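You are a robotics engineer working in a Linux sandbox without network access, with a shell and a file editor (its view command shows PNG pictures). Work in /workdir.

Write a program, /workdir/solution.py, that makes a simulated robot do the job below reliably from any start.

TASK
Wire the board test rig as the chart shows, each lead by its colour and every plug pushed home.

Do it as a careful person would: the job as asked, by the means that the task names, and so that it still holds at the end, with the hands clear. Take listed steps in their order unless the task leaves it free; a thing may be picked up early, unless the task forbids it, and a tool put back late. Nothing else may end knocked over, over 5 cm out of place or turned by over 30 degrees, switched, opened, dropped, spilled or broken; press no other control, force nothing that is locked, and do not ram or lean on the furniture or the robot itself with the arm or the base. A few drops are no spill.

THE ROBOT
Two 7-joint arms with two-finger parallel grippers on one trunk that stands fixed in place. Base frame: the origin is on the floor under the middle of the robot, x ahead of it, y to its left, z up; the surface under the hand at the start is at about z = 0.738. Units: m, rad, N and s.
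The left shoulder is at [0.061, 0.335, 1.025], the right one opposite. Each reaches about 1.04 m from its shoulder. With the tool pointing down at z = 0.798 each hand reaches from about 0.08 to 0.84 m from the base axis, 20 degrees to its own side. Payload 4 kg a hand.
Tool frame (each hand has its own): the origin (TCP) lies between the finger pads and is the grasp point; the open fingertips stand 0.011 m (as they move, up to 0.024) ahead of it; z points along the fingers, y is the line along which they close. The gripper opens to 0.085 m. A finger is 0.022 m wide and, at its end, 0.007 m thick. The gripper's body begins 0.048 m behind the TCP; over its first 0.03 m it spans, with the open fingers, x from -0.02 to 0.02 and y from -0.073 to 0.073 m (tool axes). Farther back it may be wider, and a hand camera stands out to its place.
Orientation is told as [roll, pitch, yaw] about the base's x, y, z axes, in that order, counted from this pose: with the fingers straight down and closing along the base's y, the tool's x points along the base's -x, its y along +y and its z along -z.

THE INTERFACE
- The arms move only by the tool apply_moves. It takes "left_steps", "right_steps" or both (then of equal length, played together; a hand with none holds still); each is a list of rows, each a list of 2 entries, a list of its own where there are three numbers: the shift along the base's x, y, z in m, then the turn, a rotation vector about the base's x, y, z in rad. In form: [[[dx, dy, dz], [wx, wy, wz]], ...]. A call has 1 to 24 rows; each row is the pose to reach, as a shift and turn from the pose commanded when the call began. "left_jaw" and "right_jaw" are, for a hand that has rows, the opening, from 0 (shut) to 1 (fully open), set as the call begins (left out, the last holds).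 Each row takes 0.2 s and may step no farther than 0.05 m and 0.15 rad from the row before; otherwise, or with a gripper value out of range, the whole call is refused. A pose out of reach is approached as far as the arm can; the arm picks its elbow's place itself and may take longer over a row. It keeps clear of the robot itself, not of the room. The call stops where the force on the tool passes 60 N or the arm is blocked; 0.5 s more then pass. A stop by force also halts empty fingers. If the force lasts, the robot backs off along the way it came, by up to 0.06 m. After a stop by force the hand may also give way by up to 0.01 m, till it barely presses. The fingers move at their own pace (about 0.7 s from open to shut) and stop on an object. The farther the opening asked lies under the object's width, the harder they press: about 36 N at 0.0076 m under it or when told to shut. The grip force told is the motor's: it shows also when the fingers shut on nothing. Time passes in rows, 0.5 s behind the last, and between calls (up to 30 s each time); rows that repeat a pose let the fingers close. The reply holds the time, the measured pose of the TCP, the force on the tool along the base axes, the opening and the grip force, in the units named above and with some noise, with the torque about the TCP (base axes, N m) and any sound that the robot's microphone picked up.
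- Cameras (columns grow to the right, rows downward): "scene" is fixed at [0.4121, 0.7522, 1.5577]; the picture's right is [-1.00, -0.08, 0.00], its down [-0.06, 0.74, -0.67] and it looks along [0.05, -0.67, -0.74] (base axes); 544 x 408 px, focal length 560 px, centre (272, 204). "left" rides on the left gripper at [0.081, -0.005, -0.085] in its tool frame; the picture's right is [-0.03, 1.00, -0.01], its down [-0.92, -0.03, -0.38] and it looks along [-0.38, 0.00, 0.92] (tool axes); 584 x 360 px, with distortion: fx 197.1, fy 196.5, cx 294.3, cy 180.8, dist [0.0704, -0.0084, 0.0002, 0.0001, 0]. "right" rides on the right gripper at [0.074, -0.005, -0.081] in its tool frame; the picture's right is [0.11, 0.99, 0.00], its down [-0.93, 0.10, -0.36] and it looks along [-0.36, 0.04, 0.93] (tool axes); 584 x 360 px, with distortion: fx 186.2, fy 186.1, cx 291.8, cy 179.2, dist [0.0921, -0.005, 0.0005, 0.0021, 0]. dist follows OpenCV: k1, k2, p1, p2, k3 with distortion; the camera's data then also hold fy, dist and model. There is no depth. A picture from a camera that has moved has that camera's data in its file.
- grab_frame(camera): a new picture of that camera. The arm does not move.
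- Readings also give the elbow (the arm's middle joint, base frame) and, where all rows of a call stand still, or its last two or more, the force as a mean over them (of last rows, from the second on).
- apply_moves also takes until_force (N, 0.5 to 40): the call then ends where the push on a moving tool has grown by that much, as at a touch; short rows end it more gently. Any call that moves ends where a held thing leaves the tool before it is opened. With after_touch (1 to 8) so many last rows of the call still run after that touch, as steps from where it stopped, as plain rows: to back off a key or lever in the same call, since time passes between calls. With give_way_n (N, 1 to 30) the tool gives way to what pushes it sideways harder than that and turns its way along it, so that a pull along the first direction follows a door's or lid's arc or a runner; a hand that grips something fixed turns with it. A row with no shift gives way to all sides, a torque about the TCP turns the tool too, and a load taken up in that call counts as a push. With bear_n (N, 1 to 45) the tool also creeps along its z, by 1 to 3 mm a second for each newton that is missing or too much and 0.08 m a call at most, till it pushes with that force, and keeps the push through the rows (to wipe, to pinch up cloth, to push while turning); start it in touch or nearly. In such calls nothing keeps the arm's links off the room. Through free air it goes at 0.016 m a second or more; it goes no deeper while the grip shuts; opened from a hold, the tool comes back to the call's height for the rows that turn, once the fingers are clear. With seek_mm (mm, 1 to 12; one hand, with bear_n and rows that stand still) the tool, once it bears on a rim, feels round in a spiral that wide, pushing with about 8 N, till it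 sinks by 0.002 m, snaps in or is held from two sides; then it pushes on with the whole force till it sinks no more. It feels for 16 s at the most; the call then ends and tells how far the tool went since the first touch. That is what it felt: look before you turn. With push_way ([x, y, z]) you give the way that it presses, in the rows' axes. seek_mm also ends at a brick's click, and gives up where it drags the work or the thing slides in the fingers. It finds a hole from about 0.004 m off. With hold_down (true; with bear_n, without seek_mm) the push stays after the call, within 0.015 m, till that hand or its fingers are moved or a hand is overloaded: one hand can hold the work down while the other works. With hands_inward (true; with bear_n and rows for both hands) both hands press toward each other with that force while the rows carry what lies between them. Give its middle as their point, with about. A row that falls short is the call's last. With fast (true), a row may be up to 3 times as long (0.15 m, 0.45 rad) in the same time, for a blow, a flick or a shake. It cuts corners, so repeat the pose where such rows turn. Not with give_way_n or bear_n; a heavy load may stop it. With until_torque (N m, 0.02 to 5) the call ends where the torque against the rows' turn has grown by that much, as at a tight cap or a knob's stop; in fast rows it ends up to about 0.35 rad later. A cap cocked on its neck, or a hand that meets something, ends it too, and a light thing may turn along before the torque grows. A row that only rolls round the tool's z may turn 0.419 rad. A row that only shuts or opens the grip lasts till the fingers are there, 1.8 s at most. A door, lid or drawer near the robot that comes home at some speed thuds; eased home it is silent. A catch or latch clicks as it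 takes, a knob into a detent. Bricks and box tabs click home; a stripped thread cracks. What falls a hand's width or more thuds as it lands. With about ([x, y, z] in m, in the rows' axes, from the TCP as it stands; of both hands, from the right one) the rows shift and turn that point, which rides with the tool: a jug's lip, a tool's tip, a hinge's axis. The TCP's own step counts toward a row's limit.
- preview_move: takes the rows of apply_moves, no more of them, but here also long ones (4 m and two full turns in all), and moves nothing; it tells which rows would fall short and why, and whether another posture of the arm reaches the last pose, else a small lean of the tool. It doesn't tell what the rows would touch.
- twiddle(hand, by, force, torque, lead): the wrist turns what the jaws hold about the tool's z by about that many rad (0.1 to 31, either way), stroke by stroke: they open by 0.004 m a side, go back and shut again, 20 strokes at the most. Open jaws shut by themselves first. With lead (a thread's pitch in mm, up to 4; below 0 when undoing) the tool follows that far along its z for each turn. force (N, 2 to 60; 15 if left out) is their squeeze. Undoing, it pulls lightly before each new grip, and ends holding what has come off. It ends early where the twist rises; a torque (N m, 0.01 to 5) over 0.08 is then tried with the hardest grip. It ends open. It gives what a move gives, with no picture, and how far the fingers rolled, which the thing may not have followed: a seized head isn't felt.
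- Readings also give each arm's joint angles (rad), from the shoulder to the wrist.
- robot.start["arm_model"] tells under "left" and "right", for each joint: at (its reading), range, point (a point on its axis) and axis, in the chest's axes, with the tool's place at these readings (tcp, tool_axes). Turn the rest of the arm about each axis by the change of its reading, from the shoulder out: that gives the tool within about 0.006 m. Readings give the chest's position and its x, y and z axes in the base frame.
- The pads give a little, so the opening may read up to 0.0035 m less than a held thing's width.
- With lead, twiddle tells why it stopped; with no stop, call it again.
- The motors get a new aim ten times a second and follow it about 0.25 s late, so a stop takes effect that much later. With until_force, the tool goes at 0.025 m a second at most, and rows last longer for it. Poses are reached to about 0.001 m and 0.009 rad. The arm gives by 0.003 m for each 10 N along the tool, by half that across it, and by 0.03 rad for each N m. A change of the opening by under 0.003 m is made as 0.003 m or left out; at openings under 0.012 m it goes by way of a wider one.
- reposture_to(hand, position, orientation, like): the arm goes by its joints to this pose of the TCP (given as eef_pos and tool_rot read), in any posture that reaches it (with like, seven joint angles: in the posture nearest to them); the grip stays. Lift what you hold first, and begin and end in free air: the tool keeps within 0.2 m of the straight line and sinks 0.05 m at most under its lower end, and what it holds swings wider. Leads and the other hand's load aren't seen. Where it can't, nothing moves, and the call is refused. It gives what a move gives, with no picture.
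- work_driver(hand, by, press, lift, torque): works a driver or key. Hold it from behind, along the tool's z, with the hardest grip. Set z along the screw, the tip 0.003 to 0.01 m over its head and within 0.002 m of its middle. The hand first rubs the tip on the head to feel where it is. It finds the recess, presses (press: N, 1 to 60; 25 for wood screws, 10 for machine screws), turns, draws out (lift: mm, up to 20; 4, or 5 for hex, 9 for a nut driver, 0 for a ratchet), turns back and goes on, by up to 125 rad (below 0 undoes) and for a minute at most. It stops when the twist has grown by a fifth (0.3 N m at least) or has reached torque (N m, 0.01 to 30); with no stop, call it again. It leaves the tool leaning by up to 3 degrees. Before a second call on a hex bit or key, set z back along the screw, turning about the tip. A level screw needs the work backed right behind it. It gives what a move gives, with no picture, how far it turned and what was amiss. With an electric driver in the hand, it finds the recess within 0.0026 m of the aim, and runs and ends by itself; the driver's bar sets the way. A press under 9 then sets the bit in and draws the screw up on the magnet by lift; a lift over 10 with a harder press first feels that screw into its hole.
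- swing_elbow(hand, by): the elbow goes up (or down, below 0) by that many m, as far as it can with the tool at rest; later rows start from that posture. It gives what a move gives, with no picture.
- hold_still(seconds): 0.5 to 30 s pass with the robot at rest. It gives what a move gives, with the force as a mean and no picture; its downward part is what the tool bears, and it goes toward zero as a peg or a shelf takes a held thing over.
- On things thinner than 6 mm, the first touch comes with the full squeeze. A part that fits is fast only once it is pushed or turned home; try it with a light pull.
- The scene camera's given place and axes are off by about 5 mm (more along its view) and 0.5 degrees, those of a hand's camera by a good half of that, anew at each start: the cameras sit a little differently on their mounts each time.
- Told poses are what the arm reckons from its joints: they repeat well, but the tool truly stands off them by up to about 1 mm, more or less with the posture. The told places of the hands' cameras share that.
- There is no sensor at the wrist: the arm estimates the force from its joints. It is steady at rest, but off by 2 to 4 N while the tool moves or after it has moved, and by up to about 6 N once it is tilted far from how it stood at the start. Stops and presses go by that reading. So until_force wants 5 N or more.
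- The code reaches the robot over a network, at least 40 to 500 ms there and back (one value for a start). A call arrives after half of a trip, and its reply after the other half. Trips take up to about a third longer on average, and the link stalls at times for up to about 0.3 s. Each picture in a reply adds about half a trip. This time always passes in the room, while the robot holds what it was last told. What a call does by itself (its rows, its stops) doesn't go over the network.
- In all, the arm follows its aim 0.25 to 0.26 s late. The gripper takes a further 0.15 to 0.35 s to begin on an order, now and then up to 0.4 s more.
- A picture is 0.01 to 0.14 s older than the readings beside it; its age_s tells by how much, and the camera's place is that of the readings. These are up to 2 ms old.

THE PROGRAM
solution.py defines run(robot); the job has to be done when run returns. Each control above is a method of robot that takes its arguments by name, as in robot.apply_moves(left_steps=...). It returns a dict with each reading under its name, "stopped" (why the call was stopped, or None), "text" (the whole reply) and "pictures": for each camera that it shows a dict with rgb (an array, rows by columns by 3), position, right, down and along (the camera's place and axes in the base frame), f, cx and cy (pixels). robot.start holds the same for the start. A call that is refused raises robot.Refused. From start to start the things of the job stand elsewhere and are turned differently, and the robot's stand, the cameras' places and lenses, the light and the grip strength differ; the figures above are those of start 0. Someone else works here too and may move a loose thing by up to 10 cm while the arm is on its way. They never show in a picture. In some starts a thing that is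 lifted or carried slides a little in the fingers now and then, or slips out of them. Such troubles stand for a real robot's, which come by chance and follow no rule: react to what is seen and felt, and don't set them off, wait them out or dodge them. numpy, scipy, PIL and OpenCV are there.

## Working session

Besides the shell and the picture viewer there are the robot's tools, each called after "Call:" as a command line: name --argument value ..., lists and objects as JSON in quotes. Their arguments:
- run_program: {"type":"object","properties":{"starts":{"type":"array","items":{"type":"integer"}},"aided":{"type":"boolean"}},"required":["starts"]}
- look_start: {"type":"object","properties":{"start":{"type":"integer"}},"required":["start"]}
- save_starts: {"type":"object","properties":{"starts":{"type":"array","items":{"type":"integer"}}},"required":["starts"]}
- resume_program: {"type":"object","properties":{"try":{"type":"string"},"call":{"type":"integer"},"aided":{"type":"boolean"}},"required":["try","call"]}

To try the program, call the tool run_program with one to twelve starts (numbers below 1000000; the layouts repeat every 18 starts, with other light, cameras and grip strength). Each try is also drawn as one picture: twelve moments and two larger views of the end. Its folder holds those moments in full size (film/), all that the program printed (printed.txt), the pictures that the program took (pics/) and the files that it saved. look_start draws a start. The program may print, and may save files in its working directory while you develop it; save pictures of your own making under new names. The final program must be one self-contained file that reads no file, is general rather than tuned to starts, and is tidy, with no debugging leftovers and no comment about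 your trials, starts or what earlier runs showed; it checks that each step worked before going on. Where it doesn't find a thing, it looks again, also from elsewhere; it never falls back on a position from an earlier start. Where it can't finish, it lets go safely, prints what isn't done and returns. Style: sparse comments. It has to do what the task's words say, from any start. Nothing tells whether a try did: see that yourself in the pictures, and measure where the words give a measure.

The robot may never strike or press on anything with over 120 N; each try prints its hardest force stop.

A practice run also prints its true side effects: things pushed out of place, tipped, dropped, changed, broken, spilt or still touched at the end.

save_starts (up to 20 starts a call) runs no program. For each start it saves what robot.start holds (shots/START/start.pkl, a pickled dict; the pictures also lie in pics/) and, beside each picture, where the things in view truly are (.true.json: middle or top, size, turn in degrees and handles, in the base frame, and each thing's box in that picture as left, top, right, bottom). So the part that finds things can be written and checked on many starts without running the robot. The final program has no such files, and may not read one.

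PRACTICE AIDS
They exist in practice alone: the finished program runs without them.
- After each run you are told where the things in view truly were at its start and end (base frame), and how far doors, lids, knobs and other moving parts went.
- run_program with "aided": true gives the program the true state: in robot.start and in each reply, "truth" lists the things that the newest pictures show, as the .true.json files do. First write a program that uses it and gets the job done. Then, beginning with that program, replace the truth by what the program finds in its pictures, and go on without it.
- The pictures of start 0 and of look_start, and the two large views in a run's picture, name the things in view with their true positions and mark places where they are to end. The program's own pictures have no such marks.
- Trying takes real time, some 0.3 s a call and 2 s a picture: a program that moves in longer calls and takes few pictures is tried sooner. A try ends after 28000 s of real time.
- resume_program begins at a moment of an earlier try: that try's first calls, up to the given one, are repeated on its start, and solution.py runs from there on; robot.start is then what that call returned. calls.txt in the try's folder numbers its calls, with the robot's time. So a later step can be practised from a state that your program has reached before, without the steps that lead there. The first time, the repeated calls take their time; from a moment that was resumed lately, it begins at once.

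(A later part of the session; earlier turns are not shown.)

View /workdir/tmp/a.png

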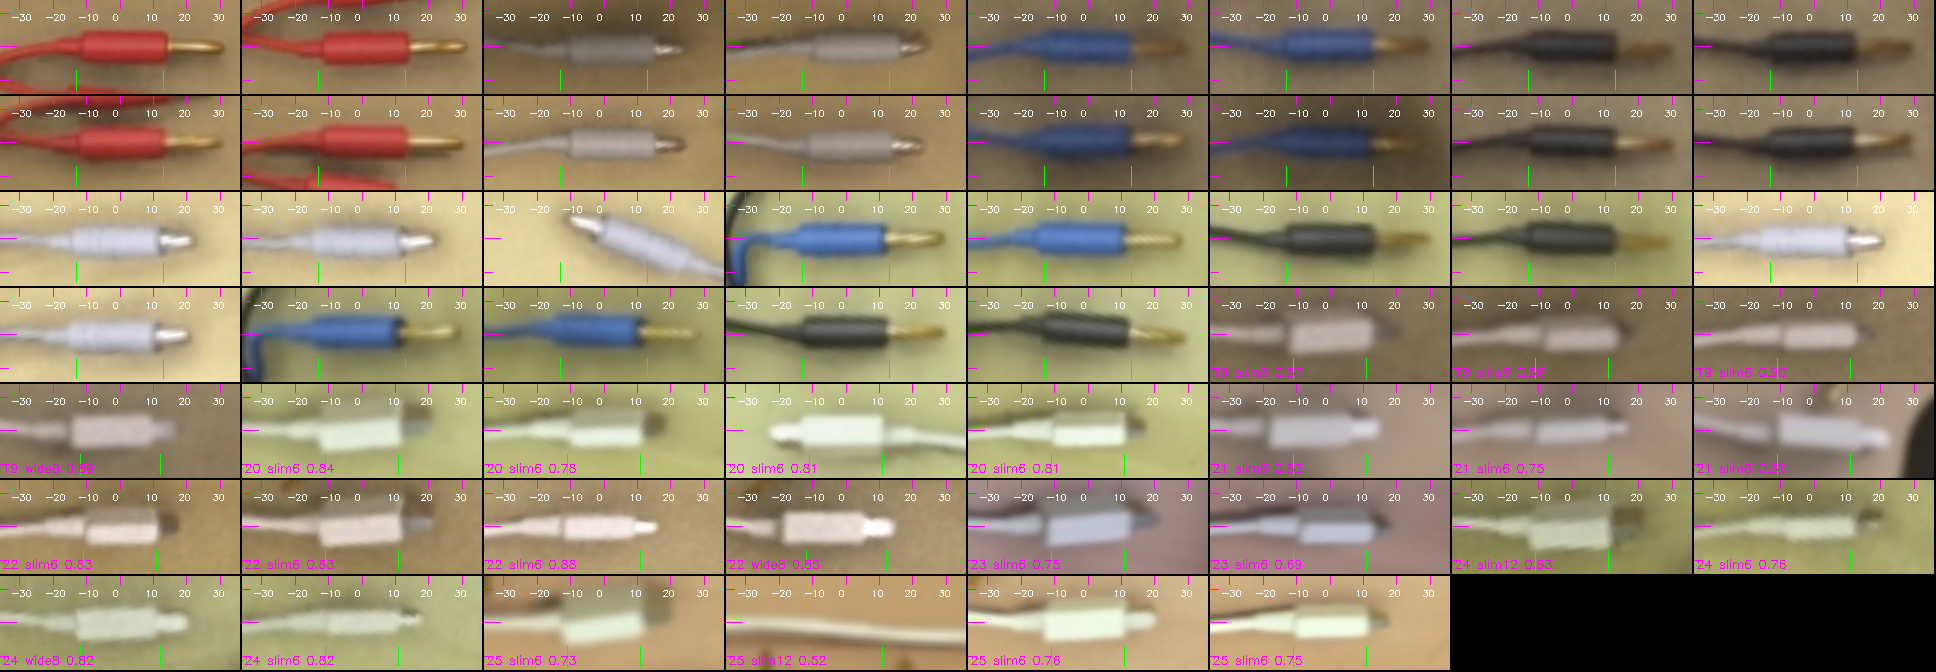

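```bash
cd /workdir && ls -la . src exp && cat build.sh && cat src/a_geom.py
```

```text
.:
total 164
drwxr-xr-x 10 agent agent  4096 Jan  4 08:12 .
drwxr-xr-x 22 root  root   4096 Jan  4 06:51 ..
drwxr-xr-x  2 agent agent  4096 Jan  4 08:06 __pycache__
-rwxr-xr-x  1 agent agent   355 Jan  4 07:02 build.sh
-rw-r--r--  1 agent agent   386 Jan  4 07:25 cal0.pkl
-rw-r--r--  1 agent agent   804 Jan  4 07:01 crop.py
-rw-r--r--  1 agent agent  2963 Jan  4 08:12 dev.py
drwxr-xr-x  2 agent agent  4096 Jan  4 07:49 exp
-rw-r--r--  1 agent agent   793 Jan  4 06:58 mont.py
drwxr-xr-x  2 agent agent  4096 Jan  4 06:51 pics
-rw-r--r--  1 agent agent  1578 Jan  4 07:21 rigs.pkl
-rw-r--r--  1 agent agent 16609 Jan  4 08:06 rooms.pkl
drwxr-xr-x 31 agent agent  4096 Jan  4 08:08 runs
drwxr-xr-x 40 agent agent  4096 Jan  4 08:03 shots
-rw-r--r--  1 agent agent 33581 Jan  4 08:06 solution.py
drwxr-xr-x  2 agent agent  4096 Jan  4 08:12 src
drwxr-xr-x  3 agent agent  4096 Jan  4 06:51 start0
-rw-r--r--  1 agent agent  1272 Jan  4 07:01 t1.py
-rw-r--r--  1 agent agent  1086 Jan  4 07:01 t2.py
-rw-r--r--  1 agent agent   879 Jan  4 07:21 t3.py
-rw-r--r--  1 agent agent   897 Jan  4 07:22 t4.py
-rw-r--r--  1 agent agent   835 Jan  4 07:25 t5.py
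-rw-r--r--  1 agent agent  1319 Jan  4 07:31 t6.py
-rw-r--r--  1 agent agent   878 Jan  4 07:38 t7.py
-rw-r--r--  1 agent agent  1049 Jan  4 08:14 t8.py
drwxr-xr-x  2 agent agent  4096 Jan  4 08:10 tmp
-rw-r--r--  1 agent agent   698 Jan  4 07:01 vw.py

exp:
total 36
drwxr-xr-x  2 agent agent 4096 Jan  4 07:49 .
drwxr-xr-x 10 agent agent 4096 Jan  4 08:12 ..
-rw-r--r--  1 agent agent 3736 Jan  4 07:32 base.py
-rw-r--r--  1 agent agent 3112 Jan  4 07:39 dbg.py
-rw-r--r--  1 agent agent 1387 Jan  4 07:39 e1.py
-rw-r--r--  1 agent agent  585 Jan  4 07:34 e2.py
-rw-r--r--  1 agent agent 1904 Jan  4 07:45 e3.py
-rw-r--r--  1 agent agent 1001 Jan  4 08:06 e4.py
-rw-r--r--  1 agent agent 1388 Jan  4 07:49 ho.py

src:
total 64
drwxr-xr-x  2 agent agent  4096 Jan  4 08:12 .
drwxr-xr-x 10 agent agent  4096 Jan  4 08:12 ..
-rw-r--r--  1 agent agent  4218 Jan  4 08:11 a_geom.py
-rw-r--r--  1 agent agent  6409 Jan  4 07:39 b_rig.py
-rw-r--r--  1 agent agent  5938 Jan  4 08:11 b_room.py
-rw-r--r--  1 agent agent  3896 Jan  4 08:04 c_arm.py
-rw-r--r--  1 agent agent 14287 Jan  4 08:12 d_motion.py
-rw-r--r--  1 agent agent  8941 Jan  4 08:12 e_plugs.py
#!/bin/bash
# build.sh file... : concatenates into solution.py
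python3 - "$@" <<'P'
import sys,re
parts=[]
for f in sys.argv[1:]:
    t=open(f).read()
    t=re.sub(r'^from [a-z]_\w+ import \*\n','',t,flags=re.M).strip('\n')
    parts.append(t)
open('/workdir/solution.py','w').write('\n\n\n'.join(parts)+'\n')
P
python3 -m py_compile /workdir/solution.py
from collections import namedtuple

import cv2
import numpy as np
from scipy import ndimage
from scipy.optimize import least_squares, linear_sum_assignment, minimize
from scipy.spatial.transform import Rotation

DOWN = np.diag([-1.0, 1.0, -1.0])
UP = np.array([0.0, 0.0, 1.0])
HANDS = ("left", "right")


def unit(v):
    v = np.asarray(v, float)
    return v / max(np.linalg.norm(v), 1e-12)


def rot(vec):
    return cv2.Rodrigues(np.asarray(vec, float))[0]


def rot_z(angle):
    return rot([0, 0, angle])


def rot_y(angle):
    return rot([0, angle, 0])


def rotvec(matrix):
    return Rotation.from_matrix(matrix).as_rotvec()


def wrap(angle):
    return (angle + np.pi) % (2 * np.pi) - np.pi


class Frame:
    """An upright frame: its origin and its turn about the vertical."""

    def __init__(self, x, y, z, yaw):
        self.centre, self.yaw, self.axes = np.array([x, y, z]), yaw, rot_z(yaw)

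    def world(self, local):
        return np.asarray(local, float) @ self.axes.T + self.centre

    def local(self, points):
        return (np.asarray(points, float) - self.centre) @ self.axes


class View:
    """A picture with its camera's pose and lens."""

    def __init__(self, data):
        self.rgb = np.ascontiguousarray(data["rgb"])
        self.pos = np.array(data["position"], float)
        u, _, vt = np.linalg.svd(np.column_stack([data["right"], data["down"], data["along"]]))
        self.axes = u @ vt
        self.f = np.array([data["f"], data.get("fy", data["f"])], float)
        self.c = np.array([data["cx"], data["cy"]], float)
        self.dist = np.array(data.get("dist", np.zeros(5)), float)
        self.tool, self.width = None, None

    def project(self, points):
        q = (np.asarray(points, float) - self.pos) @ self.axes
        z = np.maximum(q[..., 2], 1e-4)
        x, y = q[..., 0] / z, q[..., 1] / z
        r2 = np.minimum(x * x + y * y, 3.2)
        k1, k2, p1, p2, k3 = self.dist
        gain = 1 + r2 * (k1 + r2 * (k2 + r2 * k3))
        u = x * gain + 2 * p1 * x * y + p2 * (r2 + 2 * x * x)
        v = y * gain + p1 * (r2 + 2 * y * y) + 2 * p2 * x * y
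        return np.stack([u, v], -1) * self.f + self.c

    def rays(self, pixels):
        pixels = np.asarray(pixels, float)
        matrix = np.array([[self.f[0], 0, self.c[0]], [0, self.f[1], self.c[1]], [0, 0, 1]])
        flat = cv2.undistortPointsIter(pixels.reshape(-1, 1, 2), matrix, self.dist, None, None,
                                       (cv2.TERM_CRITERIA_COUNT, 20, 0))[:, 0]
        rays = np.column_stack([flat, np.ones(len(flat))]) @ self.axes.T
        rays /= np.linalg.norm(rays, axis=1, keepdims=True)
        return rays.reshape(pixels.shape[:-1] + (3,))

    def all_rays(self):
        h, w = self.rgb.shape[:2]
        coarse = np.stack(np.meshgrid(*[(np.arange(n // 4) + 0.5) * n / (n // 4) - 0.5 for n in (w, h)]), -1)
        return cv2.resize(self.rays(coarse), (w, h))

    def past_fingers(self, rays):
        """Which rays the camera's own gripper lets by."""
        if self.tool is None:
            return np.ones(rays.shape[:-1], bool)
        eye, rays = (self.pos - self.tool[0]) @ self.tool[1], rays @ self.tool[1]
        front, back = [eye + rays * ((x - eye[0]) / np.minimum(rays[..., :1], -1e-6)) for x in (0.012, -0.012)]
        end = 0.027 - 1.75 * self.width ** 2
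        inside = np.abs(back[..., 1]) < np.minimum(self.width / 2 - 0.003, 0.065 + front[..., 2])
        outside = np.abs(front[..., 1]) > self.width / 2 + 0.014 + 0.55 * (end - front[..., 2])
        return (front[..., 2] > end) | (inside | outside) & (front[..., 2] > -0.04)

    def on_plane(self, rays, z):
        return self.pos + rays * ((z - self.pos[2]) / np.minimum(rays[..., 2:], -1e-6))

    def sample(self, points, image=None):
        """The picture's values at a grid of points in the room, and where it shows them."""
        image = self.rgb if image is None else image
        uv = np.clip(self.project(points), -9, 9999).astype(np.float32)
        h, w = image.shape[:2]
        seen = (uv[..., 0] >= 0) & (uv[..., 0] <= w - 1) & (uv[..., 1] >= 0) & (uv[..., 1] <= h - 1)
        return cv2.remap(image, uv, None, cv2.INTER_LINEAR, borderMode=cv2.BORDER_REPLICATE), seen
```

```bash
cd /workdir && cat src/b_rig.py src/b_room.py
```

```text
from a_geom import *

# The rig in its own frame (mm): x away from the reader of its labels, y to the left.
MODULES = {
    "adapter": ((18, 100, 72, 170), (60, 60, 66)),
    "regulator": ((18, 100, -72, 60), (185, 187, 192)),
    "ammeter": ((18, 100, -170, -84), (190, 165, 55)),
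    "flasher": ((-100, -6, 104, 170), (70, 100, 170)),
    "jig": ((-100, -6, -72, 92), (75, 125, 110)),
    "voltmeter": ((-100, -6, -170, -84), (200, 105, 70)),
}
RED, BLACK, GREY, WHITE = (185, 55, 55), (45, 45, 48), (135, 138, 150), (230, 230, 235)
# Socket: place, module, ring colour, ring radius.
SOCKETS = {
    "DC OUT": ((48, 122), "adapter", GREY, 7.1),
    "DC IN": ((42, 38), "regulator", GREY, 7.1),
    "REGULATOR +": ((42, -6), "regulator", RED, 7.1),
    "REGULATOR -": ((42, -50), "regulator", BLACK, 7.1),
    "AMMETER IN": ((42, -107), "ammeter", RED, 7.1),
    "AMMETER OUT": ((42, -149), "ammeter", RED, 7.1),
    "FLASHER USB": ((-60, 138), "flasher", WHITE, 9.4),
    "JIG USB": ((-78, 68), "jig", WHITE, 7.1),
    "BAT -": ((-38, -6), "jig", BLACK, 7.1),
    "BAT +": ((-38, -50), "jig", RED, 7.1),
    "TEST -": ((-80, -6), "jig", BLACK, 7.1),
    "TEST +": ((-80, -50), "jig", RED, 7.1),
    "VOLTMETER -": ((-80, -107), "voltmeter", BLACK, 7.1),
    "VOLTMETER +": ((-80, -149), "voltmeter", RED, 7.1),
}
RIG_HEIGHT = 0.050
NOMINAL_TABLE = 0.738


class Rig(Frame):
    """The rig's frame lies in the middle of its modules' tops."""

    def __init__(self, x, y, z, yaw):
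        super().__init__(x, y, z, yaw)
        self.top, self.table = z, z - RIG_HEIGHT

    def socket(self, name):
        return self.world([*np.divide(SOCKETS[name][0], 1000), 0])


def plane_grid(centre, half_x, half_y, step, yaw=0.0):
    u = np.arange(-round(half_x / step), round(half_x / step) + 1) * step
    v = np.arange(-round(half_y / step), round(half_y / step) + 1) * step
    grid = np.stack(np.broadcast_arrays(u[:, None], v[None], 0.0), -1)
    return grid @ rot_z(yaw).T + centre


def log_colour(rgb):
    """Log brightness and two log colour differences."""
    r, g, b = np.moveaxis(np.log(np.asarray(rgb, np.float32) + 12), -1, 0)
    return np.stack([(r + g + b) / 3, r - g, (r + g) / 2 - b], -1)


def spot_rig(view):
    """Coarse pose of the rig from the colours of its modules, with a score up to 1."""
    step, z = 0.005, NOMINAL_TABLE + RIG_HEIGHT
    want = log_colour([colour for _, colour in MODULES.values()])
    want -= want.mean(0)
    best = (0.0, None)
    for yaw in np.radians(np.arange(-75, 76, 2.0)):
        grid = plane_grid(np.array([0.5, 0, z]), 0.36, 0.5, step, yaw)
        rgb, seen = view.sample(grid)
        image = log_colour(rgb)
        means, spread, inside = [], 0, 1
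        for (x0, x1, y0, y1), _ in MODULES.values():
            size = (int((y1 - y0) / 1000 / step) | 1, int((x1 - x0) / 1000 / step) | 1)
            shift = (-round((x0 + x1) / 2000 / step), -round((y0 + y1) / 2000 / step))
            mean = cv2.blur(image, size)
            means.append(np.roll(mean, shift, (0, 1)))
            spread = spread + np.roll((cv2.blur(image ** 2, size) - mean ** 2).sum(-1), shift, (0, 1))
            inside = inside * np.roll(seen, shift, (0, 1))
        means = np.array(means) - np.mean(means, 0)
        energy = ((means ** 2).sum((0, 3)) + spread + 0.02) * (want ** 2).sum()
        score = inside * np.einsum("mijc,mc->ij", means, want) / np.sqrt(energy)
        at = np.unravel_index(score.argmax(), score.shape)
        if score[at] > best[0]:
            best = (score[at], Rig(*grid[at], yaw))
    return best


def peak(score):
    """Place of a map's highest value, finer than its cells, and that value."""
    i, j = np.unravel_index(score.argmax(), score.shape)
    if not (0 < i < score.shape[0] - 1 and 0 < j < score.shape[1] - 1):
        return np.array([i, j], float), -1.0
    fine = [0.5 * (a - c) / min(a - 2 * b + c, -1e-9) for a, b, c in (score[i - 1:i + 2, j], score[i, j - 1:j + 2])]
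    return np.array([i, j]) + fine, score[i, j]


def find_ring(view, rig, name, reach):
    """Where a socket's ring shows in the plane of the tops, and how well it matches."""
    _, module, colour, radius = SOCKETS[name]
    step = 0.0003
    half = round((radius + 3.2) / 1000 / step)
    size = half * step + reach
    grid = plane_grid(rig.socket(name), size, size, step)
    rgb, seen = view.sample(grid)
    if seen.mean() < 0.8:
        return rig.socket(name), -1.0
    image = rgb.astype(np.float32) @ unit(np.subtract(colour, MODULES[module][1])).astype(np.float32)
    off = np.abs(np.hypot(*np.mgrid[-half:half + 1, -half:half + 1]) * step * 1000 - radius)
    ring = np.exp(-0.5 * (off / 1.3) ** 2).astype(np.float32)
    score = cv2.matchTemplate(image, ring, cv2.TM_CCOEFF_NORMED, mask=(off < 2.8).astype(np.float32))
    at, value = peak(np.nan_to_num(score, nan=0, posinf=0, neginf=0))
    return grid[half, half] + [*(at * step), 0], value


def find_rings(view, rig, reach):
    """Pixels of the sockets that show clearly."""
    found = {}
    for name in SOCKETS:
        point, score = find_ring(view, rig, name, reach)
        if score > 0.6:
            found[name] = view.project(point)
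    return found


def corrected(view, mount):
    """The view with its camera shifted and turned on its mount, in the camera's own axes."""
    other = object.__new__(View)
    other.__dict__.update(view.__dict__, pos=view.pos + view.axes @ mount[:3], axes=view.axes @ rot(mount[3:]))
    return other


def adjust(rig, shots):
    """Fits the rig's pose and both cameras' mounts to the rings in (hand, view, rings) shots."""
    def unpack(x):
        return Rig(*x[:4]), dict(zip(HANDS, x[4:16].reshape(2, 6))), x[16:].reshape(-1, 6)

    def residuals(x):
        fit, mounts, play = unpack(x)
        out = [(x[4:16].reshape(2, 6) / [0.004, 0.004, 0.005, 0.006, 0.006, 0.006]).ravel() * 0.3,
               (play / [0.0004, 0.0004, 0.0004, 0.001, 0.001, 0.001]).ravel() * 0.3]
        for (hand, view, rings), extra in zip(shots, play):
            points = np.array([fit.socket(name) for name in rings])
            out.append((corrected(view, mounts[hand] + extra).project(points) - list(rings.values())).ravel())
        return np.concatenate(out)

    start = np.concatenate([rig.centre, [rig.yaw], np.zeros(12 + 6 * len(shots))])
    return unpack(least_squares(residuals, start, loss="soft_l1", f_scale=0.5, x_scale=0.001).x)
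from b_rig import *

BENCH_DEPTH, BENCH_WIDTH = 0.79, 1.24
CHART_WIDTH, CHART_HEIGHT, CHART_DEPTH, CHART_LEAN = 0.42, 0.265, 0.195, np.radians(30)
# The chart draws the rig: scale, and the place of the rig's middle, up its face and to the left.
CHART_SCALE, CHART_MIDDLE = np.array([1.107, 1.075]), np.array([0.142, 0.0])
INKS = {"red": (190, 55, 55), "black": (45, 48, 55), "yellow": (210, 190, 55), "green": (55, 145, 85), "blue": (55, 90, 185)}
BANANA_SOCKETS = [name for name, socket in SOCKETS.items() if socket[2] in (RED, BLACK)]
MODULE_BOX = np.array([[-0.1, -0.17, -RIG_HEIGHT], [0.1, 0.17, 0]])
BOARD_BOX = np.array([[-0.11, -0.18, -RIG_HEIGHT], [0.11, 0.18, 0.012 - RIG_HEIGHT]])


def hits_box(frame, box, origin, rays, margin):
    origin, rays = frame.local(origin), rays @ frame.axes + 1e-9
    near, far = (box[0] - margin - origin) / rays, (box[1] + margin - origin) / rays
    return np.minimum(near, far).max(-1).clip(0) < np.maximum(near, far).min(-1)


def past_rig(view, rig, rays):
    return ~hits_box(rig, MODULE_BOX, view.pos, rays, 0.003) & ~hits_box(rig, BOARD_BOX, view.pos, rays, 0.003)


def find_bench(views, rig):
    """The frame at the bench's near right corner, from the edges of its top."""
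    step, best, images = 0.006, (0.0, None), []
    depth, width = round(BENCH_DEPTH / step), round(BENCH_WIDTH / step)
    for view in views:
        rays = view.all_rays()
        clear = view.past_fingers(rays) & past_rig(view, rig, rays)
        x, y, _ = np.abs(rig.local(view.on_plane(rays, rig.table))).transpose(2, 0, 1)
        beside = clear & (x < 0.14) & (y < 0.4)
        if beside.sum() > 500:
            image = log_colour(cv2.blur(view.rgb, (3, 3))) - log_colour(np.median(view.rgb[beside], 0))
            images.append((view, np.where(clear[..., None], image, np.nan)))
    for yaw in np.radians(np.arange(-30, 31, 1.0)):
        grid = plane_grid(rig.world([0, 0, -RIG_HEIGHT]) + 0.125 * rot_z(yaw)[:, 0], 0.54, 0.85, step, yaw)
        edges = np.zeros((2, 2) + grid.shape[:2], np.float32)
        looks = np.ones((2, 1) + grid.shape[:2], np.float32)
        for view, image in images:
            colour, seen = view.sample(grid, image)
            wooden = np.exp(-(colour ** 2) @ np.float32([2, 20, 20]))
            for axis in (0, 1):
                jump = np.sqrt((np.roll(colour, 1, axis) - np.roll(colour, -1, axis)) ** 2 @ np.float32([1, 4, 4]))
                looks[axis] += seen & np.isfinite(jump)
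                for end, inward in enumerate((-3, 3)):
                    edges[axis, end] += np.nan_to_num(np.clip(jump - 0.06, 0, 0.2) * seen * np.roll(wooden, inward, axis))
        edges /= looks
        rows, columns = edges[0].cumsum(2), edges[1].cumsum(1)
        rows, columns = rows[:, :, width:] - rows[:, :, :-width], columns[:, depth:] - columns[:, :-depth]
        score = rows[0, :-depth] + 0.5 * rows[1, depth:] + columns[0, :, :-width] + columns[1, :, width:]
        at = np.unravel_index(score.argmax(), score.shape)
        if score[at] > best[0]:
            best = (score[at], Frame(*grid[at], yaw))
    return best[1]


def chart_dots():
    """Where the chart marks the banana sockets, in the frame at the middle of its foot."""
    up, left = (np.array([SOCKETS[name][0] for name in BANANA_SOCKETS]) / 1000 * CHART_SCALE + CHART_MIDDLE).T
    return np.column_stack([up * np.sin(CHART_LEAN), left, up * np.cos(CHART_LEAN)])


def find_chart(views, rig, bench):
    """The chart's frame, from the pattern of its dots."""
    images = []
    for view in views:
        paper = np.log(view.rgb.min(-1) + np.float32(12))
        blobs = cv2.GaussianBlur(paper, (0, 0), 6) - cv2.GaussianBlur(paper, (0, 0), 2)
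        images.append(np.clip(blobs, 0, 0.4) * view.past_fingers(view.all_rays()))

    def score(places, yaw):
        points = places.reshape(-1, 1, 3) + chart_dots() @ rot_z(yaw).T
        return np.sqrt(sum(np.multiply(*view.sample(points, image)) for view, image in zip(views, images))).mean(1)

    places = plane_grid(rig.world([0, 0, -RIG_HEIGHT]) + 0.22 * bench.axes[:, 0], 0.14, 0.25, 0.005, bench.yaw).reshape(-1, 3)
    yaws = bench.yaw + np.radians(np.arange(-30, 31, 2.0))
    scores = np.array([score(places, yaw) for yaw in yaws])
    turn, at = np.unravel_index(scores.argmax(), scores.shape)
    start = np.array([*places[at, :2], yaws[turn]])
    x, y, yaw = minimize(lambda p: -score(np.array([*p[:2], rig.table]), p[2])[0], start, method="Nelder-Mead", options={
        "initial_simplex": start + np.vstack([np.zeros(3), np.diag([0.003, 0.003, 0.02])])}).x
    return Frame(x, y, rig.table, yaw)


def read_chart(views, chart):
    """The two sockets of each lead, or None where the chart can't be made out."""
    dots = chart.world(chart_dots())
    ring = np.array([[np.sin(CHART_LEAN) * np.sin(a), np.cos(a), np.cos(CHART_LEAN) * np.sin(a)]
                     for a in np.linspace(0, 2 * np.pi, 16, endpoint=False)]) @ chart.axes.T
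    total, count = 0, 0
    for view in views:
        ink, paper = [view.sample(dots[:, None] + radius * ring) for radius in (0.003, 0.013)]
        seen = paper[1].all(1) & view.past_fingers(dots[:, None] + 0.013 * ring - view.pos).all(1)
        total += seen[:, None] * (log_colour(ink[0].mean(1)) - log_colour(np.percentile(paper[0], 70, axis=1)))
        count += seen[:, None]
    if not np.all(count):
        return None
    inks = np.repeat(log_colour(list(INKS.values())) - log_colour([195] * 3), 2, 0)
    tints = total / np.maximum(np.linalg.norm(total, axis=1, keepdims=True), 0.4 * count)
    likeness = tints @ inks.T / np.linalg.norm(inks, axis=1)
    order = linear_sum_assignment(-likeness.T)[1]
    if likeness[order, range(len(order))].min() < 0.8:
        return None
    wiring = {colour: [BANANA_SOCKETS[i] for i in pair] for colour, pair in zip(INKS, order.reshape(-1, 2))}
    return {**wiring, "grey": ["DC OUT", "DC IN"], "white": ["FLASHER USB", "JIG USB"]}
```

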